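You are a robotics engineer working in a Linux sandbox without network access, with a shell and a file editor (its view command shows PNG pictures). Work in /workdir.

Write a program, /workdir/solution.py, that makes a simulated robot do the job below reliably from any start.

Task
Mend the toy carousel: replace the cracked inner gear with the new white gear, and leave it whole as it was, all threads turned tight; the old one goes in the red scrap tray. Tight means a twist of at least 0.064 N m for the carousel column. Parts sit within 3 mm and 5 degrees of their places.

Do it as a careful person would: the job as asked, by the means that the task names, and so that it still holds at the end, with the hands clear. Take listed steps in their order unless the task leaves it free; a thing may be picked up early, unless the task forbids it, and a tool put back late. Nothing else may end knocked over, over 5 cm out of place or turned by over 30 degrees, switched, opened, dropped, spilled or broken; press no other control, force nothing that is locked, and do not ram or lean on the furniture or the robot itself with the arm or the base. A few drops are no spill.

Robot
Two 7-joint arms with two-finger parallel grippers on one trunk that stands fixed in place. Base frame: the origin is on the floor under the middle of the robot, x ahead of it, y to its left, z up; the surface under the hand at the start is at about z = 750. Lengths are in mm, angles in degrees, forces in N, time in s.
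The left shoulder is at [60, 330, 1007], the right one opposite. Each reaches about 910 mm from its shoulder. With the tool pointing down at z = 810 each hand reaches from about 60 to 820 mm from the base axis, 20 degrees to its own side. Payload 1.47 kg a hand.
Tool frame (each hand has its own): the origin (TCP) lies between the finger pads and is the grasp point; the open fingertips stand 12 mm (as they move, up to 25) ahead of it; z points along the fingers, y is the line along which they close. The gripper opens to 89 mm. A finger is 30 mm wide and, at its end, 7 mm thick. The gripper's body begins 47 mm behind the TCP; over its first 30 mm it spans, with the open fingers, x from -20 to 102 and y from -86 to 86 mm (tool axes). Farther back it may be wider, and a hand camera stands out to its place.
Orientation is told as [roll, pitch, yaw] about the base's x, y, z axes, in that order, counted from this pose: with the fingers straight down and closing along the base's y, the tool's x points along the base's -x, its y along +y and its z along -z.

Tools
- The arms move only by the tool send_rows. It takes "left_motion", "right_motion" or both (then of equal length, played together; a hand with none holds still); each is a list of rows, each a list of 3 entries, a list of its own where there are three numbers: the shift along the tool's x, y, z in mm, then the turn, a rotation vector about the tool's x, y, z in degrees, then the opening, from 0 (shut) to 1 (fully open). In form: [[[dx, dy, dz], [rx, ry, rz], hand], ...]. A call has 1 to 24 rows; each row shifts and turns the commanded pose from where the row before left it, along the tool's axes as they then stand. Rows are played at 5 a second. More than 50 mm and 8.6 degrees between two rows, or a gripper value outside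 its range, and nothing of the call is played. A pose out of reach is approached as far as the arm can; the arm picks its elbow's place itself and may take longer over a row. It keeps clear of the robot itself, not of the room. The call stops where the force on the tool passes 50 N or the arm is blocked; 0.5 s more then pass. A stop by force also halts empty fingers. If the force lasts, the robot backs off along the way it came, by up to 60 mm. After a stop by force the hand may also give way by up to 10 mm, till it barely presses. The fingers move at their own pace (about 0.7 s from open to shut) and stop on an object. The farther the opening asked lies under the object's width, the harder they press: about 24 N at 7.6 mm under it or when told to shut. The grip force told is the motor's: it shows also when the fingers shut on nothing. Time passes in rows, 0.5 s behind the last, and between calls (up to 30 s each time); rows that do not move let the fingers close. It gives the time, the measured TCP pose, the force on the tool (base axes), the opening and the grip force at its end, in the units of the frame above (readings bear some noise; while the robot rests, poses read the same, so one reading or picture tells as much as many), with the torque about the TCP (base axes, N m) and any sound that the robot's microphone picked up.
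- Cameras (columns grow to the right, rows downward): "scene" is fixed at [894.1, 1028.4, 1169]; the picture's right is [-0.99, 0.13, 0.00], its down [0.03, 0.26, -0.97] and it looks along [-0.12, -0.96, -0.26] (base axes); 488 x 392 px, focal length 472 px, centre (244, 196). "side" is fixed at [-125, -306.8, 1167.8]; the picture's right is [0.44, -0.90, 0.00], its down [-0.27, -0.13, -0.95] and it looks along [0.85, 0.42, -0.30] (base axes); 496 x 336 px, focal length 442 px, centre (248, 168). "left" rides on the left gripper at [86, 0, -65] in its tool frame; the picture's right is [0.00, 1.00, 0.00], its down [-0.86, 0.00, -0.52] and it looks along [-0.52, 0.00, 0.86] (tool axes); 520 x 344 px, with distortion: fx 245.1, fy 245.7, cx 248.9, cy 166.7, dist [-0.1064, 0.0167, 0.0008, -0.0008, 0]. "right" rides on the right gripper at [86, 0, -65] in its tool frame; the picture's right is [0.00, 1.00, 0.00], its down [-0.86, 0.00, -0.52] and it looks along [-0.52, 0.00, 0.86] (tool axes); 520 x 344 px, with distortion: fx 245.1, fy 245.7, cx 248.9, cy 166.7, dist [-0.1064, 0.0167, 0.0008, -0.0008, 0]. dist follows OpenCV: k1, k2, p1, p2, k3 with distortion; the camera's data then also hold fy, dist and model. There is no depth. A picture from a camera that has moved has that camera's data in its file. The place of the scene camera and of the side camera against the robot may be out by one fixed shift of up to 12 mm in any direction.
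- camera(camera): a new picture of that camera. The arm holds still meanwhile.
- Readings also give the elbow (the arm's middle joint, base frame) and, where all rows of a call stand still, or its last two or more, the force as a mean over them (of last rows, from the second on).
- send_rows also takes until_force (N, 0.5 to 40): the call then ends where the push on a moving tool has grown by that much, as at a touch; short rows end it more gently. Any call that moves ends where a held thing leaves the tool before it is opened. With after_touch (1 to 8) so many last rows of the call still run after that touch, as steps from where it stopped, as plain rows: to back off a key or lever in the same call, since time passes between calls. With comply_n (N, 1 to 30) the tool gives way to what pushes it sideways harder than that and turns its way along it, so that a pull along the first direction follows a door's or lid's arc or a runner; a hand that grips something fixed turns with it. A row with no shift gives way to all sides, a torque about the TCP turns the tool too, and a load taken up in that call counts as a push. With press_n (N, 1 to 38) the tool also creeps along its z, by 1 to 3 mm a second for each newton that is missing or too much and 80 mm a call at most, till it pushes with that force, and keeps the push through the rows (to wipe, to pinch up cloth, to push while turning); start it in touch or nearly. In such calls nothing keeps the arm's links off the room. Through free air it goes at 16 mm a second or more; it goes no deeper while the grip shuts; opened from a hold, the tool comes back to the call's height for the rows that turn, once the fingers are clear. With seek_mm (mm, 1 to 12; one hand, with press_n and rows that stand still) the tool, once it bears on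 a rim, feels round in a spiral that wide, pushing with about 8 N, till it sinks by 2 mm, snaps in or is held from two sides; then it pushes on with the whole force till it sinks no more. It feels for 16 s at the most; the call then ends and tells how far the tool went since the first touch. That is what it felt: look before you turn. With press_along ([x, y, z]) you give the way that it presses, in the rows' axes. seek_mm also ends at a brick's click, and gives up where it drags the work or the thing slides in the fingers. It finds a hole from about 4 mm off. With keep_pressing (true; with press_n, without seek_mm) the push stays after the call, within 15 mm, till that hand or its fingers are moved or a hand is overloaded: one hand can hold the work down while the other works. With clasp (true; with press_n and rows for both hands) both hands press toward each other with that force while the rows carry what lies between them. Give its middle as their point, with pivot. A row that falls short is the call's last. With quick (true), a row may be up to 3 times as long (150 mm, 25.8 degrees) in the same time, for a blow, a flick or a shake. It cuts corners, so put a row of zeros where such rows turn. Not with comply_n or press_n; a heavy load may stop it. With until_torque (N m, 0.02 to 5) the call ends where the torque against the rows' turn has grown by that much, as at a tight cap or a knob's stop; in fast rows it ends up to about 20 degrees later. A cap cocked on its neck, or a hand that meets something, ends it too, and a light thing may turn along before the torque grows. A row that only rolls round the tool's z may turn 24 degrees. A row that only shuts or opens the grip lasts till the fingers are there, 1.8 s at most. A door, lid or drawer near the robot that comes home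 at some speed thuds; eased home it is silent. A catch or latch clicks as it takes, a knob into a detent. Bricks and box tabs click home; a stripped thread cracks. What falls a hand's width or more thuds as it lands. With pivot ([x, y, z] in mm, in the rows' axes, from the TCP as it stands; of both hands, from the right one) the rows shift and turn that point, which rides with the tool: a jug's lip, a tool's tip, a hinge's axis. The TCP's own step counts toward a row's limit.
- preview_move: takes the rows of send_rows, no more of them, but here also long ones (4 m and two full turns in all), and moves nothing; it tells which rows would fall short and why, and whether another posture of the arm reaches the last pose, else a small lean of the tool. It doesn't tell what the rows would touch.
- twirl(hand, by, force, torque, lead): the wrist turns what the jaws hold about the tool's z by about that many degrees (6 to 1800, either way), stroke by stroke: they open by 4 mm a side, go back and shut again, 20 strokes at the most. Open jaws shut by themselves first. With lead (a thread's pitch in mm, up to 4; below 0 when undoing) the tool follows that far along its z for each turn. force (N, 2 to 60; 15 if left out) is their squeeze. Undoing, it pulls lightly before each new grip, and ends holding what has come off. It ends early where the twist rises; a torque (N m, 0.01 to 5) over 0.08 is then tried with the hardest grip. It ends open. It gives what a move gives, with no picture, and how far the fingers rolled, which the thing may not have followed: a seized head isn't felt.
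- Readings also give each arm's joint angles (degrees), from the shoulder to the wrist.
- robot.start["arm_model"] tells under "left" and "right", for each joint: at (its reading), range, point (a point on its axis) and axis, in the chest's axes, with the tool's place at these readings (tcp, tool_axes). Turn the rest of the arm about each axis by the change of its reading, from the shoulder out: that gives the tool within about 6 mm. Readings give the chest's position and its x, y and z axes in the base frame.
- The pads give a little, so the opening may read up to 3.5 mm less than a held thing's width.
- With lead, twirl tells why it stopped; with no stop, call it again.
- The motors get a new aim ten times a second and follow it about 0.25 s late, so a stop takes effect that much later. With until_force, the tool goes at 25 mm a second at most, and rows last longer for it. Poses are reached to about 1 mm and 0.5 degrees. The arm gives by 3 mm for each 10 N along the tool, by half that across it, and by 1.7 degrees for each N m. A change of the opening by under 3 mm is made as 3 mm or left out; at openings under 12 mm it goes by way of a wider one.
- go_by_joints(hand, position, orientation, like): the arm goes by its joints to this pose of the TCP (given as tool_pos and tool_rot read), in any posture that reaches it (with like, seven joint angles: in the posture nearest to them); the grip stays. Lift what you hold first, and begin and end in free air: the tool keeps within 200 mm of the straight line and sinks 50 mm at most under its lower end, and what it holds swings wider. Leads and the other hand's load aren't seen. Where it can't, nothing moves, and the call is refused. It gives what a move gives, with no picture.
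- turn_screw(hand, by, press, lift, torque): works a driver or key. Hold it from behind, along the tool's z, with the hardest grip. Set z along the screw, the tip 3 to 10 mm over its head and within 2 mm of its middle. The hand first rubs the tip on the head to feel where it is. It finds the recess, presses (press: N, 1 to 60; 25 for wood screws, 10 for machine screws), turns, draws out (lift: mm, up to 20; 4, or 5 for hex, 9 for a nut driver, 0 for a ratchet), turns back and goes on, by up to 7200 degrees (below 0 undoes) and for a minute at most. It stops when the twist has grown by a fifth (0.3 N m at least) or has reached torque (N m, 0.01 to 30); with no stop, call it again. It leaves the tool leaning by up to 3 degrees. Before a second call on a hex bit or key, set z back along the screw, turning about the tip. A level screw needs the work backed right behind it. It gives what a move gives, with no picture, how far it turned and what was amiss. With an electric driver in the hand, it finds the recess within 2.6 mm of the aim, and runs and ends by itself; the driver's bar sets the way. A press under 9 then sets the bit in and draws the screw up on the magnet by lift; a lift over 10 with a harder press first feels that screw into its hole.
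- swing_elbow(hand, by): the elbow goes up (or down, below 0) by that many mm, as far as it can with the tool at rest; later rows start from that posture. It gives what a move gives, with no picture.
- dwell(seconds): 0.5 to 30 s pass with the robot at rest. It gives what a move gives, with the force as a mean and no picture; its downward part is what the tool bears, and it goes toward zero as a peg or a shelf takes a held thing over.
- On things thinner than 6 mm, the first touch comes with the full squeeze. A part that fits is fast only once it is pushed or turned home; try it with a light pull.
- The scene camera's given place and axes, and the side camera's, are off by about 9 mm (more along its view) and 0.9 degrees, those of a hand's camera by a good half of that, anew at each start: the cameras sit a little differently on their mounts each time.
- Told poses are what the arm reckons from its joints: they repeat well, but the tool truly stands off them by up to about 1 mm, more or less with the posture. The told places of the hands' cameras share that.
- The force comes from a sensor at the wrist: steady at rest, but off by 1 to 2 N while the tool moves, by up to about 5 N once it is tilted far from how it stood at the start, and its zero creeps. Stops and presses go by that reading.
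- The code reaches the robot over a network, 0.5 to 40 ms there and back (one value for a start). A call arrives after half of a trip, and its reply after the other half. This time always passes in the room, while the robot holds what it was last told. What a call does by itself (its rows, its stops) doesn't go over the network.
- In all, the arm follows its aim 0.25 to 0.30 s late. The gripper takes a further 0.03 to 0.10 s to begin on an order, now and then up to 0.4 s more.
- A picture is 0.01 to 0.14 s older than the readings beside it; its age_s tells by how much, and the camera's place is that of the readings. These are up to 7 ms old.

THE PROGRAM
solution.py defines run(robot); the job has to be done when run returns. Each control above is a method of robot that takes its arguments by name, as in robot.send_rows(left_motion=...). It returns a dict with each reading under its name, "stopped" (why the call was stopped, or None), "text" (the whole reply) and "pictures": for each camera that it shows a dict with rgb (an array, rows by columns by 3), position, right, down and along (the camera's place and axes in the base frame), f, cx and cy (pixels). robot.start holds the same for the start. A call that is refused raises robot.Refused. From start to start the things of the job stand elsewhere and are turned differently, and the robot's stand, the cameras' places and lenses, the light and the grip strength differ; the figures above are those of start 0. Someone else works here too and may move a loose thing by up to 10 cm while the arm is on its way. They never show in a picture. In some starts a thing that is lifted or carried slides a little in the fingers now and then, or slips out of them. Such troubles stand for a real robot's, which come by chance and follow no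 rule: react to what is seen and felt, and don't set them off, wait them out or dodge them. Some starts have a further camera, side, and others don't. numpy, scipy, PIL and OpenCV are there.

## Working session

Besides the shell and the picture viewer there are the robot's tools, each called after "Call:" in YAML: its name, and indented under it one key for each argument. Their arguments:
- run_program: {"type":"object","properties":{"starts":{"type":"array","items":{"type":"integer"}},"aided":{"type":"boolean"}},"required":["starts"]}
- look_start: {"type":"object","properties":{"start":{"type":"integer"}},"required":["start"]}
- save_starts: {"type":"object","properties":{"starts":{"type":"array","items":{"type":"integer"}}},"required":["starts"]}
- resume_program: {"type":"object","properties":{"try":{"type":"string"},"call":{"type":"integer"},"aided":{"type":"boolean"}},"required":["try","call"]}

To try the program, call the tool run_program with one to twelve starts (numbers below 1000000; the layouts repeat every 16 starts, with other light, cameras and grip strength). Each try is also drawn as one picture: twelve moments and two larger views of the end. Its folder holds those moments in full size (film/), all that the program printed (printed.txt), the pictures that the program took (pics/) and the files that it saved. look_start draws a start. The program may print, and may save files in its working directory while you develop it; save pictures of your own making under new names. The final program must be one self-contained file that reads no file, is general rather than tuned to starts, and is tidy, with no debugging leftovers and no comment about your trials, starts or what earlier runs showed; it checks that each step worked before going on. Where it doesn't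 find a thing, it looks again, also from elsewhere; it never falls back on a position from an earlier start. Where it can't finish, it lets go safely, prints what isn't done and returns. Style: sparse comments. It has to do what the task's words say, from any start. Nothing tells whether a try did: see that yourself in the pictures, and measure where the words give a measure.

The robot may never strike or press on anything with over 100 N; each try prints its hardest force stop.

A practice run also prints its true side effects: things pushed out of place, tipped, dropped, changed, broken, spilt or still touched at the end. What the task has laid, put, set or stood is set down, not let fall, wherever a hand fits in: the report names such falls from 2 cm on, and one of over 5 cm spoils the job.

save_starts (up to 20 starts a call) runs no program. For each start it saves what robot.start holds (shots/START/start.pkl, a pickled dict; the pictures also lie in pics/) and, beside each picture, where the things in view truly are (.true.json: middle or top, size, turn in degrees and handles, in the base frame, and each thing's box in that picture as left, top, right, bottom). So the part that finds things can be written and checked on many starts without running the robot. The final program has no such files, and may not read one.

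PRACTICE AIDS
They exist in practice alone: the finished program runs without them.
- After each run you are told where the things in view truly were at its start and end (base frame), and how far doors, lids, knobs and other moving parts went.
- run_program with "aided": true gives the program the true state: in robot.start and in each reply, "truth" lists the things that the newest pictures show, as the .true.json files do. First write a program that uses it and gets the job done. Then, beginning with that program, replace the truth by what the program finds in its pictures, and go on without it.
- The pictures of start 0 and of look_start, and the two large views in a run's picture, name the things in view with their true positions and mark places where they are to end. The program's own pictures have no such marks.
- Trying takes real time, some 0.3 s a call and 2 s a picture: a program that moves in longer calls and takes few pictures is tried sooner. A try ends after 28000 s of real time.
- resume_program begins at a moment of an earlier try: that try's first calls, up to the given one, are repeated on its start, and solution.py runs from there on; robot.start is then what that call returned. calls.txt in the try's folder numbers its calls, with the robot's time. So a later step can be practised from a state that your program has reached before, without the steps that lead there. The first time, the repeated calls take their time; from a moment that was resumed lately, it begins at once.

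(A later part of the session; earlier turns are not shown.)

```bash
cd /workdir; ls; ls dev; awk 'length>120' src/*.py | head; wc -l src/*.py; cat dev/mkdev.py; cat dev/tail.py
```

```text
dev
pics
runs
shots
solution.py
src
start0
build.sh
cal.pkl
cal0.py
cal1.py
cal2.py
cal3.py
cal4.py
col.py
core.py
crop.py
e1.py
e10.py
e11.py
e12.py
e13.py
e2.py
e3.py
e4.py
e5.py
e6.py
e7.py
e8.py
e9.py
ed.py
geo.py
lb.py
lib.py
lst.py
m_left.png
m_right.png
m_scene.png
m_side.png
mk.sh
mkdev.py
mont.py
s1
src_022
src_028
src_030
src_036
sumd.py
sume.py
sumk.py
sumo.py
sumr.py
sums.py
sumx.py
sumy.py
t1.py
t10.py
t11.py
t11_0.pk
t11_1.pk
t12.py
t2.py
t3.py
t4.py
t40.py
t41.py
t42.py
t43.py
t44.py
t45.pk
t45.py
t46.py
t47.py
t48.py
t49.py
t5.py
t50.pk
t50.py
t51.py
t6.py
t7.py
t8.py
t9.py
tail.py
v.png
v2.png
vote.py
vt.py
x1.py
x_c.py
x_drop.py
x_over.py
x_p.py
x_tip.py
x_w.py
   85 src/a_head.py
  155 src/b_parts.py
  254 src/c_view.py
  117 src/d_scene.py
  154 src/e_arm.py
  882 src/f_job.py
 1647 total
# usage: mkdev.py [state file|-] [extra file]
import sys,glob,base64
core=''.join(open(f).read() for f in sorted(glob.glob('/workdir/src/*.py')))
open('/workdir/dev/core.py','w').write(core)
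st=sys.argv[1] if len(sys.argv)>1 else '-'
r=repr(base64.b64encode(open(st,'rb').read()).decode()) if st!='-' else 'None'
ex=''.join(open(f).read() for f in sys.argv[2:])
open('/workdir/solution.py','w').write(core+open('/workdir/dev/tail.py').read()+f'RESUME = {r}\n'+ex)
compile(open('/workdir/solution.py').read(),'s','exec')


# ================= development only =================
import time as _time, pickle as _pickle, traceback as _tb, base64 as _b64, zlib as _zlib, io as _io
_F = open('log.txt', 'w', buffering=1)
_T = open('truth.txt', 'w', buffering=1)
def L(*a): print(*a, file=_F)
def f1(v, n=1): return '[' + ' '.join(f'{x:.{n}f}' for x in np.ravel(v)) + ']'
_NAMES = {'carousel base': BASE, 'white gear': NEW_GEAR, 'carousel cover': COVER, 'horse platform': PLATFORM, 'striped canopy': CANOPY,
          'carousel column': COLUMN, 'scrap tray': TRAY, 'red scrap tray': TRAY, 'blue spares dish': DISH}
_ALL = {p.name: p for p in (BASE, OLD_GEAR, NEW_GEAR, WHEEL, COVER, PLATFORM, COLUMN, CANOPY, TRAY, DISH)}
def _part(name):
    if name in _NAMES: return _NAMES[name]
    if 'cracked' in name: return OLD_GEAR
    if 'wheel' in name and 'rear' not in name and 'front' not in name: return WHEEL
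class Spy:
    def __init__(s, robot, n0=0):
        s.r = robot; s.start = robot.start; s.Refused = robot.Refused; s.n = n0; s.truth = {}; s.job = None; s.fresh = set(); s.names = set()
    def __getattr__(s, name):
        def call(**k):
            r = getattr(s.r, name)(**k); s.n += 1
            h = 'left' if 'left_motion' in k else 'right' if 'right_motion' in k else k.get('hand', k.get('camera', 'left'))
            if h not in ('left', 'right'): h = 'left'
            rows = k.get(h + '_motion')
            o = ' '.join(f'{a}={b}' for a, b in k.items() if 'motion' not in a and a not in ('press_along', 'camera'))
            g = lambda a: r.get(h + '_' + a, np.nan)
            snd = [l for l in r['text'].split('\n') if any(w in l.lower() for w in ('sound', 'heard', 'micro', 'short', 'thud', 'click', 'crack ', 'cracks'))]
            if name == 'camera':
                L(f'#{s.n} pic {h}')
                s.fresh = set()
                for t in r.get('truth', []):
                    p = _part(t['name'])
                    if p and 'centre' in t: s.truth[p] = t; s.fresh.add(p)
                    elif t['name'] not in s.names: s.names.add(t['name']); L('  other', t['name'])
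                j = s.job
                _T.write(repr((s.n, {p.name: s.truth[p] for p in s.fresh}, r.get(h + '_grip_width'), j.load.part.name if j and j.load else None)) + '\n')
                if j and j.load and j.load.part in s.fresh:
                    t = s.truth[j.load.part]; p = j.load_pose(); A = j.arm.axes
                    mid = placed(np.array([0, 0, (63 if j.load.part is PLATFORM else j.load.part.height) / 2]), p)
                    L(f'   INHAND {j.load.part.name} true-model(tool) {f1((np.array(t["centre"]) - mid) @ A)} tilt {t.get("tilt")} model lean {lean(p):.1f}')
            else:
                L(f'#{s.n} t{r["time_s"]:.0f} {name if name != "send_rows" else ""}{h[0]}{len(rows) if rows else ""} {o} p{f1(g("tool_pos"))} r{f1(g("tool_rot"))} F{f1(g("force"))} T{f1(g("ft_torque"), 3)} w{g("grip_width")} f{g("finger_force")}',
                  ('STOP ' + r['stopped'].split('): ')[-1][:90].replace('the force on the tool changed by as much', 'TOUCH')) if r['stopped'] else '', ' | '.join(snd)[:200])
                if name == 'twirl': L(r['text'][:500])
            return r
        return call
def _wrap(name):
    f = getattr(Job, name)
    def g(self, *a, **k):
        L(f'> {name}', *[x.name for x in a if isinstance(x, (Part, Arm))])
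        return f(self, *a, **k)
    setattr(Job, name, g)
for _n in ('find_carousel calibrate hover grasp set_down scrap regrip unscrew tighten fetch line_up slide_on search back_off stow '
           'recover give_up inspect visit snug column_holds visit_tray stand_up').split():
    if hasattr(Job, _n): _wrap(_n)
_see = Job.see
def _see2(self, view, part, radius, *a, **k):
    before = self.pose[part].copy(); ok = _see(self, view, part, radius, *a, **k); p = self.pose[part]; t = SPY.truth.get(part) if part in SPY.fresh else None
    L(f'   see {part.name} {ok} {f1(p[:4])} moved {norm(p[:2] - before[:2]):.1f}', f'ERR {f1(p[:2] - t["centre"][:2])} true {t["centre"]} yaw {t.get("yaw")} tilt {t.get("tilt")}' if t else '')
    return ok
Job.see = _see2
_ho = height_over
def height_over(*a):
    r = _ho(*a); L(f'   drop {SLIDE - r[0]:.1f} match {r[1]:.2f}' if a[3] == SLIDE + 2 else f'   height_over {r[0]:.1f} score {r[1]:.2f}'); return r
_still = still_there
def still_there(*a):
    r = _still(*a); L('   still_there', r); return r
_matches = matches
def matches(view, shape, guess, radius, *a, **k):
    r = _matches(view, shape, guess, radius, *a, **k)
    if radius > 130: L('     matches', *[f'{f1(p[:3], 0)} {s:.2f}' for p, s in r])
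    return r
_spot = spot
def spot(view, shape, guess, radius, *a, **k):
    t = _time.process_time(); r = _spot(view, shape, guess, radius, *a, **k); L(f'     spot {shape[0].paint} r{radius} {f1(r[0])} score {r[1]:.2f} {_time.process_time() - t:.1f}s'); return r
class _P(_pickle.Pickler):
    def persistent_id(s, o):
        if isinstance(o, Part): return 'P' + o.name
        if isinstance(o, Spy): return 'S'
        if isinstance(o, View): return 'V'
    def reducer_override(s, o):
        if isinstance(o, type) and o.__name__ in ('Job', 'Arm', 'Load', 'TableMap'): return str, ('CLS' + o.__name__,)
        return NotImplemented
def _state(job):
    def conv(o):
        if isinstance(o, Part): return ('PART', o.name)
        if isinstance(o, Arm): return ('ARM', o.name)
        if isinstance(o, (Load, TableMap)): return ('OBJ', type(o).__name__, conv({k: v for k, v in vars(o).items() if k != 'views'}))
        if isinstance(o, dict): return {conv(k): conv(v) for k, v in o.items()}
        if isinstance(o, list): return [conv(v) for v in o]
        if isinstance(o, set): return {conv(v) for v in o}
        return o
    return (conv({k: v for k, v in vars(job).items() if k not in ('start_views', 'arms', 'robot', 'steps', 'survey')}),
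            [{k: v for k, v in vars(a).items() if k not in ('robot', 'readings')} for a in job.arms])
def _restore(job, state):
    def conv(o):
        if isinstance(o, tuple) and o and isinstance(o[0], str):
            if o[0] == 'PART': return _ALL[o[1]]
            if o[0] == 'ARM': return job.arms[o[1] == 'right']
            if o[0] == 'OBJ':
                x = object.__new__(globals()[o[1]]); vars(x).update(conv(o[2])); return x
        if isinstance(o, dict): return {conv(k): conv(v) for k, v in o.items()}
        if isinstance(o, list): return [conv(v) for v in o]
        if isinstance(o, set): return {conv(v) for v in o}
        return o
    vars(job).update(conv(state[0]))
    for a, d in zip(job.arms, state[1]): vars(a).update(d)
def snap(job, tag):
    L(f'=== {tag} at call {SPY.n}')
    open(f'state_{SPY.n}.bin', 'wb').write(_zlib.compress(_pickle.dumps((SPY.n, tag, _state(job)))))
_insist = Job.insist
_SKIP = [None]
def _insist2(self, step, part):
    tag = f'{step.__name__ if step.__name__ != "g" else "scrap"} {part.name}'
    if _SKIP[0] and _SKIP[0] != tag: return
    _SKIP[0] = None
    snap(self, tag)
    return _insist(self, step, part)
Job.insist = _insist2
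_print = print
_COUNT = [0]
MAXMIS = 4
def print(*a, **k):
    if 'file' not in k:
        _print('PRINT', *a, file=_F)
        if 'again' in str(a[0]):
            _COUNT[0] += 1
            if _COUNT[0] > MAXMIS: raise SystemError('dev limit: ' + a[0])
    _print(*a, **k)
_init = Job.__init__
def _init2(self, robot):
    _init(self, robot); SPY.job = self
    if RESUME:
        SPY.n, _SKIP[0], state = _pickle.loads(_zlib.decompress(_b64.b64decode(RESUME)))
        _restore(self, state); self.survey = lambda: None
Job.__init__ = _init2
_run = run
def run(robot):
    global SPY
    SPY = Spy(robot)
    if RESUME and 'arm_model' not in robot.start: robot.start['arm_model'] = {n: {'point': [[60, y, 0]]} for n, y in (('left', 330), ('right', -330))}
    if RESUME: robot.start.setdefault('pictures', {})
    try:
        (EXPERIMENT if 'EXPERIMENT' in globals() else _run)(SPY)
    except Exception:
        L(_tb.format_exc()); _print(_tb.format_exc()[-120:])
```

```bash
cd /workdir; python dev/mkdev.py -; cat src/a_head.py src/b_parts.py src/c_view.py
```

```text
"""Mend the toy carousel: take it apart, swap the cracked gear for the white one, rebuild it."""
from contextlib import suppress
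from dataclasses import dataclass

import cv2
import numpy as np
from scipy import ndimage
from scipy.optimize import least_squares
from scipy.spatial.transform import Rotation

TABLE = 750.0
FULL_OPEN = 88.7
DOWN = np.diag([-1.0, 1.0, -1.0])


class Stuck(Exception):
    pass


def wrap(angle, period=360.0):
    return (angle + period / 2) % period - period / 2


def norm(v):
    return np.linalg.norm(v, axis=-1)


def at(xy, z):
    return np.array([xy[0], xy[1], z], float)


def heading(degrees):
    a = np.radians(degrees)
    return np.stack([np.cos(a), np.sin(a)], -1)


def bearing(v):
    return np.degrees(np.arctan2(v[..., 1], v[..., 0]))


def circle(radius, z, degrees):
    xy = radius * heading(degrees)
    return np.concatenate([xy, np.full(xy.shape[:-1] + (1,), float(z))], -1)


def grid(centre, half, step):
    ticks = step * np.arange(-(half // step), half // step + 1)
    return np.stack(np.meshgrid(ticks, ticks, indexing="ij"), -1).reshape(-1, 2) + centre[:2]


def ramp(x, zero, one):
    return np.clip((x - zero) / (one - zero), 0, 1)


def tool_axes(roll, pitch, yaw):
    return Rotation.from_euler("xyz", [roll, pitch, yaw], degrees=True).as_matrix() @ DOWN


# A part's pose is [x, y, z of its foot, yaw, lean about x, lean about y].
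def upright(xy, z, yaw=0.0):
    return np.array([xy[0], xy[1], z, yaw, 0, 0], float)


def pose_axes(pose):
    spin, tip = Rotation.from_rotvec([(0, 0, pose[3]), (*pose[4:], 0)], degrees=True).as_matrix()
    return tip @ spin


def pose_of(foot, axes):
    tip = np.degrees(np.arccos(np.clip(axes[2, 2], -1, 1))) * heading(bearing(axes[:, 2]) + 90)
    return np.r_[foot, bearing(pose_axes(np.r_[foot, 0, tip]).T @ axes[:, 0]), tip]


def placed(points, pose):
    return points @ pose_axes(pose).T + pose[:3]


def lean(pose):
    return norm(pose[4:])


def tipped(pose):
    return lean(pose) > 6


# ---------------------------------------------------------------- the parts

@dataclass(frozen=True)
class Ring:
    """A painted upright tube; a part's shape is a few of these."""
    paint: str
    outer: float
    low: float
    high: float
    inner: float = 0.0
    x: float = 0.0
    y: float = 0.0


@dataclass(frozen=True)
class Part:
    name: str
    shape: tuple
    seat: float = 0.0    # its foot over the table when built in
    entry: float = 0.0   # its foot over the table where it first meets the spindle, pin or peg
    grip: float = 0.0    # the TCP over its foot
    width: float = 0.0   # between the fingers
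    topple: float = 0.0  # its lean when it has fallen over

    @property
    def radius(self):
        return max(ring.outer for ring in self.shape)

    @property
    def height(self):
        return max(ring.high for ring in self.shape)

    def middle(self, pose):
        return placed(np.array([0, 0, self.height / 2]), pose)

    def fallen(self, xy, level):
        """The poses in which it may lie with its middle over this place."""
        slant = np.sin(np.radians(self.topple))
        return [np.r_[xy[:2] - self.height / 2 * slant * heading(way), level + self.shape[0].outer * slant,
                      0, self.topple * heading(way + 90)] for way in range(0, 360, 12) if self.topple]


def gear(name, paint):
    shape = (Ring(paint, 19.4, 0, 6), Ring(paint, 6.8, 6, 24.5, 1.9), Ring("bore", 1.9, 6, 24.5))
    return Part(name, shape, seat=20, entry=42, grip=33.5, width=14)


PIN_RADIUS = 35.7
BASE = Part("base", (Ring("green", 70, 0, 28, 60.5), Ring("green", 65, 28, 35, 60.5),
                     Ring("grey", 60.5, 0, 20), Ring("plain", 4, 20, 96), Ring("plain", 3, 96, 108)))
MOTOR = Ring("tan", 5.5, 20, 27, x=29.3, y=-24.3)
OLD_GEAR = gear("cracked gear", "tan")
NEW_GEAR = gear("white gear", "white")
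WHEEL = Part("drive wheel", (Ring("blue", 8, 0, 12), Ring("blue", 28.7, 12, 18.2),
                             Ring("blue", 11, 18.2, 54, 4), Ring("bore", 4, 18.2, 54)),
             seat=20, entry=109, grip=57.5, width=21.5, topple=30)
COVER = Part("cover", (Ring("green", 69.8, 0, 28.5, 12), Ring("gold", 21, 28.5, 43, 12),
                       Ring("plain", 12, 0, 43)),
             seat=28, entry=108, grip=54.4, width=42)
PLATFORM = Part("platform", (Ring("yellow", 76, 0, 5), Ring("gold", 16, 5, 21.5, 4.2),
                             Ring("bore", 4.2, 5, 21.5)),
                seat=74, entry=108, grip=31.3, width=32)
COLUMN = Part("column", (Ring("gold", 15, 0, 14), Ring("teal", 15, 14, 62), Ring("gold", 15, 62, 70),
                         Ring("gold", 6, 70, 76), Ring("gold", 3.5, 76, 84)),
              seat=96, entry=108, grip=68, width=30, topple=90)
CANOPY = Part("canopy", (Ring("plain", 80, 0, 11), Ring("plain", 55, 11, 28), Ring("plain", 12, 28, 65)),
              seat=158, entry=181, grip=69, width=22.8)
HORSE_RADIUS, HORSE_HEIGHT = 58.0, 63.0
ROOF_RIM, ROOF_SLOPE = 10.5, 0.42


def lifted(part, by, x=0.0):
    return tuple(Ring(r.paint, r.outer, r.low + by, r.high + by, r.inner, r.x + x, r.y) for r in part.shape)


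def first_hit(shape, eye, rays):
    """The distance along each unit ray to the shape, and the paint that it meets."""
    depth, paint = np.full(len(rays), np.inf), np.full(len(rays), "", object)
    flat = (rays[:, :2] ** 2).sum(1) + 1e-12
    for ring in shape:
        start = eye[:2] - (ring.x, ring.y)
        middle = -(rays[:, :2] @ start) / flat
        miss = start @ start - flat * middle ** 2
        outer, inner = (np.sqrt(np.maximum(r * r - miss, 0) / flat) for r in (ring.outer, ring.inner))
        ends = np.sort(np.subtract([ring.low, ring.high], eye[2]) / (rays[:, 2:] + 1e-12))
        enter = np.maximum(ends[:, 0], middle - outer)
        enter = np.where(abs(enter - middle) < inner, middle + inner, enter)
        hit = (enter < np.minimum(ends[:, 1], middle + outer)) & (enter < depth)
        depth[hit], paint[hit] = enter[hit], ring.paint
    return depth, paint


@dataclass
class Outline:
    """Points on the visible edges of a part, in its own frame, with the paint on either side."""
    points: np.ndarray
    across: np.ndarray
    ahead: np.ndarray
    behind: np.ndarray

    def only(self, keep):
        return Outline(self.points[keep], self.across[keep], self.ahead[keep], self.behind[keep])


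def outline_of(shape, eye):
    points, along = [], []
    rims = {(ring.x, ring.y, r, z) for ring in shape for r in (ring.inner, ring.outer)
            for z in (ring.low, ring.high) if r}
    for x, y, r, z in sorted(rims):
        angles = np.linspace(0, 360, int(np.clip(3 * r, 16, 90)), endpoint=False)
        points.append(circle(r, z, angles) + (x, y, 0))
        along.append(circle(1, 0, angles + 90))
    for ring in shape:
        away = eye[:2] - (ring.x, ring.y)
        if norm(away) > ring.outer:
            sides = bearing(away) + np.degrees(np.arccos(ring.outer / norm(away))) * np.array([-1, 1])
            for z in np.arange(ring.low + 2, ring.high - 1, max(2.5, 1.2 * norm(eye) / norm(away))):
                points.append(circle(ring.outer, z, sides) + (ring.x, ring.y, 0))
                along.append(np.array([[0, 0, 1.0]] * 2))
    points, along = np.vstack(points), np.vstack(along)
    distance = norm(points - eye)
    rays = (points - eye) / distance[:, None]
    across = np.cross(rays, along)
    across /= norm(across)[:, None]
    (depth_a, ahead), (depth_b, behind) = (first_hit(shape, eye, rays + side * across) for side in (0.002, -0.002))
    _, far_ahead = first_hit(shape, eye, rays + 0.008 * across)
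    _, far_behind = first_hit(shape, eye, rays - 0.008 * across)
    keep = (ahead != behind) & (np.maximum(depth_a, depth_b) > distance - 2.5)
    keep &= (ahead == far_ahead) & (behind == far_behind) & (ahead != "plain") & (behind != "plain")
    return Outline(points, across, ahead, behind).only(keep)


def canopy_outline(eye):
    """The seams between the stripes and the rim; a red stripe begins at yaw 0."""
    points, along, ahead, behind = [], [], [], []
    for k in range(12):
        stripe, before = ("red", "white") if k % 2 == 0 else ("white", "red")
        for r in np.linspace(26, 75, 9):
            points.append(circle(r, ROOF_RIM + (80 - r) * ROOF_SLOPE, 30.0 * k))
            along.append(circle(1, -ROOF_SLOPE, 30.0 * k))
            ahead.append(before)
            behind.append(stripe)
        for angle in 30.0 * k + np.linspace(5, 25, 4):
            points.append(circle(80, ROOF_RIM, angle))
            along.append(circle(1, 0, angle + 90))
            ahead.append("")
            behind.append(stripe)
    points = np.array(points)
    across = np.cross(points - eye, along)
    outline = Outline(points, across / norm(across)[:, None], np.array(ahead, object), np.array(behind, object))
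    outward = ((eye - points)[:, :2] * points[:, :2]).sum(1) / norm(points[:, :2])
    rise = eye[2] - points[:, 2]
    return outline.only((rise > -0.6 * outward) & ((outline.ahead != "") | (outward < 0.05 * rise)))


# ---------------------------------------------------------------- pictures

class View:
    """A picture with its camera's model, corrected by `mount` (shift and turn in the camera's axes)."""

    def __init__(self, picture, mount=np.zeros(6), gains=np.ones(3)):
        self.picture = picture
        self.rgb = np.asarray(picture["rgb"], np.float32)[..., :3]
        self.focal = np.array([picture["f"], picture.get("fy") or picture["f"]])
        self.centre = np.array([picture["cx"], picture["cy"]])
        self.lens = list(picture.get("dist", np.zeros(5)))
        self.aim(mount)
        self.clear = np.pad(np.ones(np.subtract(self.rgb.shape[:2], 6), np.float32), 3)
        self.light = (self.rgb / 255) ** 2.2
        self.tint(gains)

    def aim(self, mount):
        told = np.array([self.picture[k] for k in ("right", "down", "along")], float).T
        self.eye = np.array(self.picture["position"], float) + told @ mount[:3]
        self.axes = told @ Rotation.from_rotvec(mount[3:6], degrees=True).as_matrix()
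        return self

    def tint(self, gains):
        smooth = cv2.GaussianBlur(self.rgb, (0, 0), 0.7) * np.float32(gains)
        self.hue, _, self.value = cv2.split(cv2.cvtColor(smooth, cv2.COLOR_RGB2HSV))
        self.saturation = (self.value - smooth.min(2)) / (self.value + 6)
        self.paints = {}

    def paint(self, name):
        """How much each pixel looks like this paint, from 0 to 1."""
        if name not in self.paints:
            if name in HUES:
                middle, spread, blur, least = HUES[name]
                match = ramp(abs(wrap(self.hue - middle)), spread + blur, spread)
                match = match * ramp(self.saturation, least / 2, least)
            elif name in ("white", "grey"):
                match = ramp(self.saturation, 0.24, 0.12)
                if name == "white":
                    match = match * ramp(self.value / (ndimage.grey_erosion(self.value, 15) + 1), 0.7, 1.3)
            elif name == "teal":
                match = np.maximum(ramp(abs(self.hue - 170), 110, 85), ramp(self.saturation, 0.3, 0.1) * 0.7)
                match = match * (1 - self.paint("blue"))
            elif name == "bore":
                match = ramp(self.value / (ndimage.grey_closing(self.value, 25) + 1), 0.8, 0.5)
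            else:
                match = np.zeros_like(self.value)
            self.paints[name] = match.astype(np.float32)
        return self.paints[name]

    def project(self, points):
        local = (points - self.eye) @ self.axes
        depth = np.maximum(local[..., 2], 1.0)
        x, y = local[..., 0] / depth, local[..., 1] / depth
        k1, k2, p1, p2, k3 = self.lens
        r2 = x * x + y * y
        near = np.minimum(r2, 2.5)
        scale = 1 + near * (k1 + near * (k2 + near * k3))
        u = x * scale + 2 * p1 * x * y + p2 * (near + 2 * x * x)
        v = y * scale + 2 * p2 * x * y + p1 * (near + 2 * y * y)
        return np.clip(np.stack([u, v], -1) * self.focal + self.centre, -3000, 3000)

    def sample(self, image, pixels):
        flat = pixels.reshape(-1, pixels.shape[-2], 2).astype(np.float32)
        return cv2.remap(image, flat, None, cv2.INTER_LINEAR).reshape(pixels.shape[:-1] + image.shape[2:])

    def hide(self, points):
        """Leave out what lies behind the hull of these points."""
        hull = cv2.convexHull(np.round(self.project(points)).astype(np.int32))
        cv2.fillConvexPoly(self.clear, hull, 0)
        cv2.polylines(self.clear, [hull], True, 0, 4)

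    def hide_fingers(self, tcp, axes, opening):
        # each block has two ends: half its width, its thickness, its place along the tool
        for block in (((12, 9, 25), (12, 9, -15)), ((17, 16, 6), (17, 16, -25)), ((22, 22, -16), (22, 50, -48))):
            for side in (-1, 1):
                corners = [(x, side * (opening / 2 + y), z)
                           for half, thick, z in block for x in (-half, half) for y in (0, thick)]
                self.hide(np.array(corners) @ axes.T + tcp)

    def hide_part(self, part, pose):
        angles = np.arange(0, 360, 10.0)
        for ring in part.shape:
            rims = np.vstack([circle(ring.outer + 1, z, angles) for z in (ring.low, ring.high)])
            self.hide(placed(rims + (ring.x, ring.y, 0), pose))


# middle hue, half width, soft margin, least saturation
HUES = {"red": (357, 9, 6, 0.4), "gold": (44, 14, 15, 0.35), "tan": (46, 12, 10, 0.3), "yellow": (52, 9, 4, 0.25),
        "green": (132, 45, 27, 0.16), "blue": (215, 14, 10, 0.35), "pure teal": (185, 11, 9, 0.3)}
WARM = ("gold", "yellow", "")
KIN = {"yellow": "gold"}


def outline_in(view, shape, pose):
    eye = (view.eye - pose[:3]) @ pose_axes(pose)
    return canopy_outline(eye) if shape is CANOPY.shape else outline_of(shape, eye)


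def paint_lead(view, outline, pixels):
    """How much more these pixels (..., point, 2) look like each point's paint ahead than the one behind."""
    lead = np.zeros(pixels.shape[:-1], np.float32)
    for name in set(outline.ahead) | set(outline.behind):
        sign = (outline.ahead == name).astype(np.float32) - (outline.behind == name)
        if name:
            lead[..., sign != 0] += sign[sign != 0] * view.sample(view.paint(name), pixels[..., sign != 0, :])
    return lead


def likeness(view, outline, pose, shifts, gap):
    """How well the outline fits the picture's paints and edges at each sideways shift, from 0 to 1."""
    moves = np.pad(shifts, ((0, 0), (0, 1)))[:, None]
    pixels = [view.project(placed(outline.points + side * gap * outline.across, pose) + moves)
              for side in (3, 1, -1, -3)]
    ahead, behind = pixels[1:3]
    colours = np.stack([view.sample(view.rgb, each) for each in pixels])
    steps = norm(np.diff(colours, axis=0)) / (norm(colours[1:3]).mean(0) + 20)
    edge = np.clip((steps[1] - (steps[0] + steps[2]) / 2) / 0.08, -1, 1)
    for side, names in ((ahead, outline.ahead), (behind, outline.behind)):
        for name in set(names) - {"", "bore", "grey"}:
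            edge[:, names == name] *= view.sample(view.paint(KIN.get(name, name)), side[:, names == name])
    contrast = np.clip(paint_lead(view, outline, ahead) - paint_lead(view, outline, behind), -1, 1)
    telling = ~(np.isin(outline.ahead, WARM) & np.isin(outline.behind, WARM))
    match = np.where(telling, (contrast + edge) / 2, edge)
    clear = view.sample(view.clear, ahead) * view.sample(view.clear, behind)
    return (match * clear).sum(1) / np.maximum(clear.sum(1), 0.4 * len(telling) + 1)


def edge_marks(view, outline, pose, span):
    """The picture's edges next to the outline: the points kept, their pixels and their normals."""
    pixels = view.project(placed(outline.points, pose))
    normal = view.project(placed(outline.points + 0.1 * outline.across, pose)) - pixels
    normal /= norm(normal)[:, None] + 1e-9
    steps = np.arange(-span - 2.5, span + 2.6, 0.5)
    line = pixels + steps[:, None, None] * normal
    profile = sum(view.sample(view.light, line + side * normal[:, ::-1] * (1, -1)) for side in (-1, 0, 1)) / 3
    slope = norm(profile[7:-3] - profile[3:-7]) / (norm(profile).mean(0) + 0.003)
    lead = paint_lead(view, outline, line)
    weight = 0.12 + np.clip(lead[10:] - lead[:-10], -0.1, 1)
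    padded = np.pad(slope, ((1, 1), (0, 0)), constant_values=9)
    peak = (slope >= padded[2:]) & (slope >= padded[:-2]) & (slope > 0.12)
    score = peak * np.sqrt(slope) * weight
    best, each = score.argmax(0), np.arange(len(pixels))
    before, top, after = (padded[best + k, each] for k in range(3))
    offset = steps[5:-5][best] + 0.25 * (before - after) / np.minimum(before - 2 * top + after, -1e-6)
    marks = pixels + offset[:, None] * normal
    keep = (score[best, each] > 0.04) & (view.sample(view.clear, marks) > 0.9)
    return outline.points[keep], marks[keep], normal[keep]


def misses(view, marks, pose):
    points, pixels, normal = marks
    return ((view.project(placed(points, pose)) - pixels) * normal).sum(1)


# The ways in which a pose may differ from the guess, one to a row.
STANDING = np.diag([20, 20, 0.3, 0, 0, 0])[:3]
LOOSE = np.diag([10, 10, 6, 0, 4, 4])[[0, 1, 2, 4, 5]]


def refine(view, shape, guess, slack=STANDING):
    """Fit the shape to the picture's edges; gives the pose and how alike they are then."""
    propped = tipped(guess) and slack is STANDING
    if shape is CANOPY.shape or MOTOR in shape:
        slack = np.vstack([slack, [0, 0, 0, 10, 0, 0]])
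    if propped:
        slack = np.vstack([slack, np.array([0, 0, 0, 0, -guess[5], guess[4]]) / 5])
    change, pose = np.zeros(len(slack)), guess
    for span in (5, 3, 2):
        outline = outline_in(view, shape, pose)
        marks = edge_marks(view, outline, pose, span) if len(outline.points) > 8 else ((),)
        if len(marks[0]) < 10:
            return pose, 0.0
        change = least_squares(lambda c: np.r_[soften(misses(view, marks, guess + c @ slack), span / 4), c],
                               change, x_scale=1 / np.maximum(norm(slack), 1), max_nfev=25).x
        pose = guess + change @ slack
    if propped:
        pose[4:] *= lean(guess) / lean(pose)
    gap = max(1.2, norm(view.eye - pose[:3]) / 130)
    return pose, likeness(view, outline, pose, np.zeros((1, 2)), gap)[0]


def soften(errors, scale):
    return np.sign(errors) * np.sqrt(np.log1p((errors / scale) ** 2))


def matches(view, shape, guess, radius, slack=STANDING):
    """The refined fits within `radius` of the guess with their scores, the best first."""
    candidates = []
    rim = circle(max(30, shape[0].outer), 20, np.arange(0, 360, 30.0))
    for tile in grid(guess, radius + 24, 50):
        pose = np.r_[tile, guess[2:]]
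        if view.sample(view.clear, view.project(placed(rim, pose))).any():
            candidates.append(best_shift(view, shape, pose, min(radius, 25)))
    candidates.sort(key=lambda c: -c[1])
    starts = [pose for pose, score in candidates[:5] if score > 0.6 * candidates[0][1] > 0]
    return sorted((refine(view, shape, pose, slack) for pose in starts + [guess]), key=lambda fit: -fit[1])


def spot(view, shape, guess, radius, slack=STANDING):
    return matches(view, shape, guess, radius, slack)[0]


def height_over(view, shape, pose, most):
    """How much higher than this pose the shape stands on the same upright axis, and how well it fits there."""
    slack = np.diag([0.3, 0.3, 10, 0, 0, 0])[:3]
    fits = [refine(view, shape, pose + (0, 0, up, 0, 0, 0), slack) for up in range(0, int(most) + 4, 4)]
    found, score = max(fits, key=lambda fit: fit[1])
    return found[2] - pose[2], score


def askew_over(view, shape, pose, most):
    """The best fit of a shape that has come to rest at a slant over this pose, and its score."""
    slack = np.diag([3, 3, 10, 0, 6, 6])[[0, 1, 2, 4, 5]]
    fits = [refine(view, shape, pose + (0, 0, up, 0, *12 * heading(way)), slack)
            for up in range(4, min(int(most), 40) + 4, 8) for way in range(0, 360, 60)]
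    return max(fits, key=lambda fit: fit[1])


def still_there(view, shape, pose):
    """Whether what little shows of a mostly hidden shape is where it was."""
    outline = outline_in(view, shape, pose)
    outline = outline.only(view.sample(view.clear, view.project(placed(outline.points, pose))) > 0.9)
    if len(outline.points) < 10:
        return False
    shifts = grid(np.zeros(2), 8, 1)
    scores = likeness(view, outline, pose, shifts, 1.5)
    return scores[norm(shifts) < 2.5].max() > max(0.22, 0.85 * scores.max())


def best_shift(view, shape, pose, half):
    shifts = grid(np.zeros(2), half, 2.5 if half > 8 else 1.25)
    if shape is CANOPY.shape:
        waves = stripe_waves(view, np.pad(shifts, ((0, 0), (0, 1))) + pose[:3])
        best = abs(waves).argmax()
        yaw = pose[3] + wrap(np.degrees(np.angle(waves[best])) / 6 - 15 - pose[3], 60)
        return np.r_[pose[:2] + shifts[best], pose[2], yaw, pose[4:]], abs(waves[best])
    outline = outline_in(view, shape, pose)
    if len(outline.points) < 8:
        return pose, 0.0
    scores = likeness(view, outline.only(slice(None, None, 1 + len(outline.points) // 120)), pose, shifts,
                      2.2 if half > 8 else 1.4)
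    return np.r_[pose[:2] + shifts[scores.argmax()], pose[2:]], scores.max()


def stripe_waves(view, feet):
    """The six-fold swing of red around a canopy with its foot at each of these places."""
    angles = np.arange(0, 360, 7.5)
    rings = np.vstack([circle(r, ROOF_RIM + (80 - r) * ROOF_SLOPE, angles) for r in (32, 52, 73)])
    pixels = view.project(feet[:, None] + rings)
    swing = (view.sample(view.paint("red"), pixels) - view.sample(view.paint("white"), pixels))
    swing *= view.sample(view.clear, pixels)
    return swing @ np.tile(np.exp(6j * np.radians(angles)), 3) / len(rings) * np.pi / 2
```

```bash
cd /workdir; cat src/d_scene.py src/e_arm.py
```

```text
def find_canopy(views):
    """The best place for the canopy on the whole carousel in any of these views, and how striped it is."""
    feet = np.pad(grid(np.array([500.0, 0.0]), 900, 8), ((0, 0), (0, 1)), constant_values=TABLE + CANOPY.seat)
    feet = feet[(feet[:, 0] > 100) & (feet[:, 0] < 950)]
    strength = [np.concatenate([abs(stripe_waves(view, batch)) for batch in np.array_split(feet, 12)])
                for view in views]
    strength = np.max(strength, axis=0)
    return feet[strength.argmax(), :2], strength.max()


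def calibrate(views, poses):
    """The hand camera's mounting error and the canopy's pose that best explain its fits in all views."""
    sets = [(view, edge_marks(view, outline_in(view, CANOPY.shape, pose), pose, 2), pose[3])
            for view, pose in zip(views, poses)]

    def errors(x):
        pose = np.r_[x[6:10], 0, 0]
        each = [misses(view.aim(x[:6]), marks, pose + (0, 0, 0, 60 * round((yaw - poses[0][3]) / 60), 0, 0))
                for view, marks, yaw in sets]
        return np.concatenate(each + [x[:6] / (20, 20, 30, 2, 2, 2), [x[8] - TABLE - CANOPY.seat]])

    x = least_squares(errors, np.r_[np.zeros(6), poses[0][:4]], loss="soft_l1", f_scale=0.5).x
    x = least_squares(errors, x, loss="cauchy", f_scale=0.5).x
    return x[:6], np.r_[x[6:10], 0, 0], np.median(abs(errors(x)))


def white_balance(views, pose):
    angles = pose[3] + 45 + 60 * np.arange(6.0)
    points = np.vstack([circle(r, ROOF_RIM + (80 - r) * ROOF_SLOPE, angles) for r in range(40, 76, 7)]) + pose[:3]
    colours = np.vstack([view.sample(view.rgb, view.project(points)) for view in views])
    colours = colours[(colours.min(1) > 50) & (colours.max(1) < 245)]
    if len(colours) < 10:
        return np.ones(3)
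    return np.clip((1.02, 1, 0.93) / np.median(colours / colours[:, 1:2], axis=0), 0.8, 1.25)


def horse_yaw(view, pose):
    """The bearing of one of the four horses on the platform, and how plainly they show."""
    angles = np.arange(0, 360, 3.0)
    rings = np.stack([circle(HORSE_RADIUS + out, 28, angles) for out in (-3, 0, 3)])
    pixels = view.project(rings + pose[:3])
    clear = view.sample(view.clear, pixels).mean(0)
    horse = 1 - view.sample(view.paint("gold"), pixels).mean(0)
    horse, clear = ((x * clear).reshape(4, -1).sum(0) for x in (horse, 1))
    wave = (horse / (clear + 0.1)) @ np.exp(4j * np.radians(angles[:30])) / 30
    return np.degrees(np.angle(wave)) / 4, abs(wave)


class TableMap:
    """What the views show in the plane of the table top."""
    STEP = 4.0

    def __init__(self, views, centre, half=560):
        side = 2 * int(half // self.STEP) + 1
        self.cells = grid(centre, half, self.STEP).reshape(side, side, 2)
        self.views, self.centre = views, centre

    def seen(self, view, image, z):
        pixels = view.project(np.pad(self.cells, ((0, 0), (0, 0), (0, 1)), constant_values=z))
        return view.sample(image, pixels), view.sample(view.clear, pixels) > 0.9

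    def bare(self):
        """Cells that are smooth wood in some view and nothing else, but for glare, in any; and the cells seen."""
        wood, other, rough, seen = np.zeros((4,) + self.cells.shape[:2])
        for view in self.views:
            tinted = (abs(view.hue - 40) < 13) & (view.saturation < 0.78)
            is_wood = tinted & (view.saturation > 0.4)
            usual = np.median(view.value[is_wood]) if is_wood.any() else 255
            is_wood |= tinted & (view.saturation > 0.24) & (view.value > usual)
            glare = (view.saturation < 0.4) & (tinted | (view.value > 0.9 * usual))
            level = np.log(view.value + 15)
            detail = ndimage.maximum_filter(abs(level - cv2.GaussianBlur(level, (0, 0), 2)), 5)
            kinds, clear = self.seen(view, np.float32(np.dstack([is_wood, ~is_wood & ~glare, detail > 0.075])), TABLE)
            for count, kind in zip((wood, other, rough), np.moveaxis(kinds, -1, 0)):
                count += clear & (kind > 0.5)
            seen += clear
        taken = ndimage.binary_opening((other > 0) | (wood == 0) | (rough > seen / 2), np.ones((2, 2)))
        patches, _ = ndimage.label(taken)
        return ~taken | (np.bincount(patches.ravel())[patches] < 25), seen > 0

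    def measure(self, known):
        """Work out the room around each cell and where the clutter is, given circles that aren't clutter."""
        bare, seen = self.bare()
        for xy, radius in known:
            bare |= norm(self.cells - xy) < radius
        self.room = ndimage.distance_transform_edt(np.pad(bare, 1))[1:-1, 1:-1] * self.STEP
        tops, _ = ndimage.label(self.room > 12)
        top = tops == np.bincount(tops[tops > 0]).argmax()
        hull = cv2.convexHull(np.argwhere(top)[:, ::-1].astype(np.int32))
        self.own_top = cv2.fillConvexPoly(np.zeros(top.shape, np.uint8), hull, 1) > 0
        patches, _ = ndimage.label(self.own_top & ndimage.binary_opening(~bare & seen, iterations=4))
        self.clutter = self.cells[patches > 0]
        self.heaps = self.cells[(patches > 0) & (np.bincount(patches.ravel())[patches] > 500)]

    def is_open(self, xy):
        """Whether a part could stand here: on the table and not among the heaps of clutter."""
        on_table = self.own_top[norm(self.cells - xy[:2]) < 16].any()
        return on_table and norm(self.heaps - xy[:2]).min(initial=np.inf) > 18

    def trays(self, paint, loaded=False):
        """The middle and yaw of each near patch of this paint with a tray's size and shape, the likeliest first."""
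        seen = [self.seen(view, view.paint(paint), TABLE + 12) for view in self.views]
        share = sum(match * clear for match, clear in seen) / (sum(clear for _, clear in seen) + 1e-3)
        patches, count = ndimage.label(ndimage.binary_opening(ndimage.binary_fill_holes(share > 0.5), iterations=4))
        found = []
        for k in range(1, count + 1):
            cells = self.cells[patches == k].astype(np.float32)
            middle, sides, yaw = cv2.minAreaRect(cells)
            short, long = np.sort(sides) + self.STEP
            flaw = abs(short - 102) + abs(long - 112) + 150 * abs(0.95 - len(cells) * self.STEP ** 2 / (short * long))
            empty = (share[patches == k] < 0.5).sum() < 40
            flaw += max(0, norm(middle - self.centre) - 350) / 5 + 30 * (loaded and empty)
            if flaw < 70:
                found.append((flaw, np.array(middle), yaw))
        return [place for _, *place in sorted(found, key=lambda f: f[0])]


# ---------------------------------------------------------------- an arm

class Mishap(Exception):
    """A step went wrong in a way that a new attempt can mend."""


class Arm:
    """One arm. Its tool is set by a yaw and a tilt; a tilt points the fingers toward the camera's side."""
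    STRETCH = 643.0
    TWIST = 110.0
    CAMERA = np.array([86.0, 0, -65])

    def __init__(self, robot, name, readings):
        self.robot, self.name, self.readings = robot, name, readings
        self.side = 1 if name == "left" else -1
        self.shoulder = np.add(readings["chest position"], robot.start["arm_model"][name]["point"][0])
        self.mount, self.gains = np.zeros(6), np.ones(3)
        self.asked = self.opening
        self.sync()

    def read(self, what):
        return np.array(self.readings[f"{self.name}_{what}"], float)

    @property
    def tcp(self):
        return self.read("tool_pos")

    @property
    def axes(self):
        return tool_axes(*self.read("tool_rot"))

    @property
    def opening(self):
        return float(self.read("grip_width"))

    def call(self, control, **arguments):
        reply = getattr(self.robot, control)(**arguments)
        self.readings.update(reply)
        return reply

    def sync(self):
        """Take the measured pose as the one from which the next rows start."""
        self.aim, self.aim_axes = self.tcp, self.axes
        _, self.tilt, yaw = self.read("tool_rot")
        wound = self.outward(self.aim) + self.side * self.read("joint angles")[6]
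        self.yaw = wound + wrap(yaw - wound)

    def outward(self, xy):
        """The yaw that has the camera away from the shoulder and the wrist in the middle of its range."""
        return bearing(xy[..., :2] - self.shoulder[:2]) + 180

    def radius(self, xy):
        return norm(xy[..., :2] - self.shoulder[:2])

    def spare(self, tcp, yaw, tilt):
        """How much farther the arm could stretch at this pose."""
        fingers = tool_axes(0, tilt, yaw)[:, 2]
        flange = tcp - 247 * fingers - self.shoulder
        along = flange @ fingers
        return self.STRETCH - np.hypot(along, np.sqrt(norm(flange) ** 2 - along ** 2) - 76)

    def cramped(self, xy, tilt):
        """By how much this place is too near the shoulder for a tilted hand."""
        return np.maximum(280 + 4 * max(tilt, 0) - self.radius(xy), 0)

    def least_tilt(self, tcp, yaw):
        return next((tilt for tilt in range(0, 50, 5) if self.spare(tcp, yaw, tilt) > 0), 50)

    def nearest(self, tcp, yaw, tilt):
        """This place, drawn toward the shoulder until it is within reach."""
        inward = at(heading(self.outward(tcp)), 0)
        for _ in range(8):
            tcp = tcp + inward * max(0, -self.spare(tcp, yaw, tilt))
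        return tcp

    def send(self, rows, **options):
        rows = [[list(map(float, shift)), list(map(float, turn)), float(np.clip(self.asked / FULL_OPEN, 0, 1))]
                for shift, turn in rows]
        for first in range(0, len(rows), 24):
            reply = self.call("send_rows", **{f"{self.name}_motion": rows[first:first + 24]}, **options)
            if reply["stopped"]:
                break
        return reply["stopped"]

    def move(self, tcp, yaw=None, tilt=None, step=40, **options):
        """Go in a straight line; gives the reason if it was stopped."""
        yaw = self.yaw if yaw is None else yaw
        tilt = self.tilt if tilt is None else tilt
        count = int(np.ceil(max(1, norm(tcp - self.aim) / step, np.hypot(yaw - self.yaw, tilt - self.tilt) / 7.5)))
        rows, place, axes = [], self.aim, self.aim_axes
        for share in np.arange(1, count + 1) / count:
            next_yaw, next_tilt = self.yaw + share * (yaw - self.yaw), self.tilt + share * (tilt - self.tilt)
            next_place, next_axes = self.aim + share * (tcp - self.aim), tool_axes(0, next_tilt, next_yaw)
            if share < 1 and step > 20:
                next_place = self.nearest(next_place, next_yaw, next_tilt)
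            pieces = int(norm(next_place - place) // 49.5) + 1
            rows += [((next_place - place) @ axes / pieces, (0, 0, 0))] * (pieces - 1)
            rows.append(((next_place - place) @ axes / pieces,
                         Rotation.from_matrix(axes.T @ next_axes).as_rotvec(degrees=True)))
            place, axes = next_place, next_axes
        stopped = self.send(rows, **options)
        if stopped or norm(self.tcp - tcp) > 4:
            self.sync()
            self.tilt = tilt if abs(self.tilt - tilt) < 1.5 else self.tilt
        else:
            drift = Rotation.from_matrix(axes.T @ self.axes).as_rotvec()
            self.aim, self.aim_axes = tcp + 0.3 * (self.tcp - tcp), axes @ Rotation.from_rotvec(0.3 * drift).as_matrix()
            self.yaw, self.tilt = yaw, tilt
        return stopped

    def roll(self, by, rate=22, **options):
        """Turn about the fingers' own axis, counterclockwise as seen from above."""
        count = int(np.ceil(abs(by) / rate))
        stopped = self.send([((0, 0, 0), (0, 0, -by / count))] * count, **options)
        if stopped or options:
            tilt = self.tilt
            self.sync()
            self.tilt = tilt
        else:
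            self.aim_axes = self.aim_axes @ Rotation.from_euler("z", -by, degrees=True).as_matrix()
            self.yaw += by
        return stopped

    def rest(self, rows=1, **options):
        return self.send([((0, 0, 0), (0, 0, 0))] * rows, **options)

    def twist(self):
        """The torque about the fingers' axis that resists a clockwise turn."""
        return -self.read("ft_torque") @ self.axes[:, 2]

    def grip(self, opening):
        self.asked = opening
        self.rest()

    def look(self):
        self.rest()
        picture = self.call("camera", camera=self.name)["pictures"][self.name]
        # placed by the tool's reading, so that seeing and moving share one frame
        view = View({**picture, "position": self.tcp + self.axes @ self.CAMERA}, self.mount, self.gains)
        view.hide_fingers(self.tcp, self.axes, self.opening)
        return view


def hand_hull(opening):
    """Points on the outside of the hand, in the tool's axes."""
    side = opening / 2
    points = [(x, sign * y, z) for sign in (-1, 1)
              for half, y, z in ((15, side + 8, 24), (15, side + 14, 0), (20, side + 22, -20), (22, side + 45, -47),
                                 (40, 60, -75), (40, 30, -75)) for x in (-half, 0, half)]
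    points += [(x, y, -47) for x in (65, 102) for y in (-25, 0, 25)]
    return np.vstack([points] + [circle(48, z, np.arange(0, 360, 30.0)) for z in (-100, -130, -165, -200)]
                     + [circle(55, -247, np.arange(0, 360, 30.0)) - (76, 0, 0)])
```

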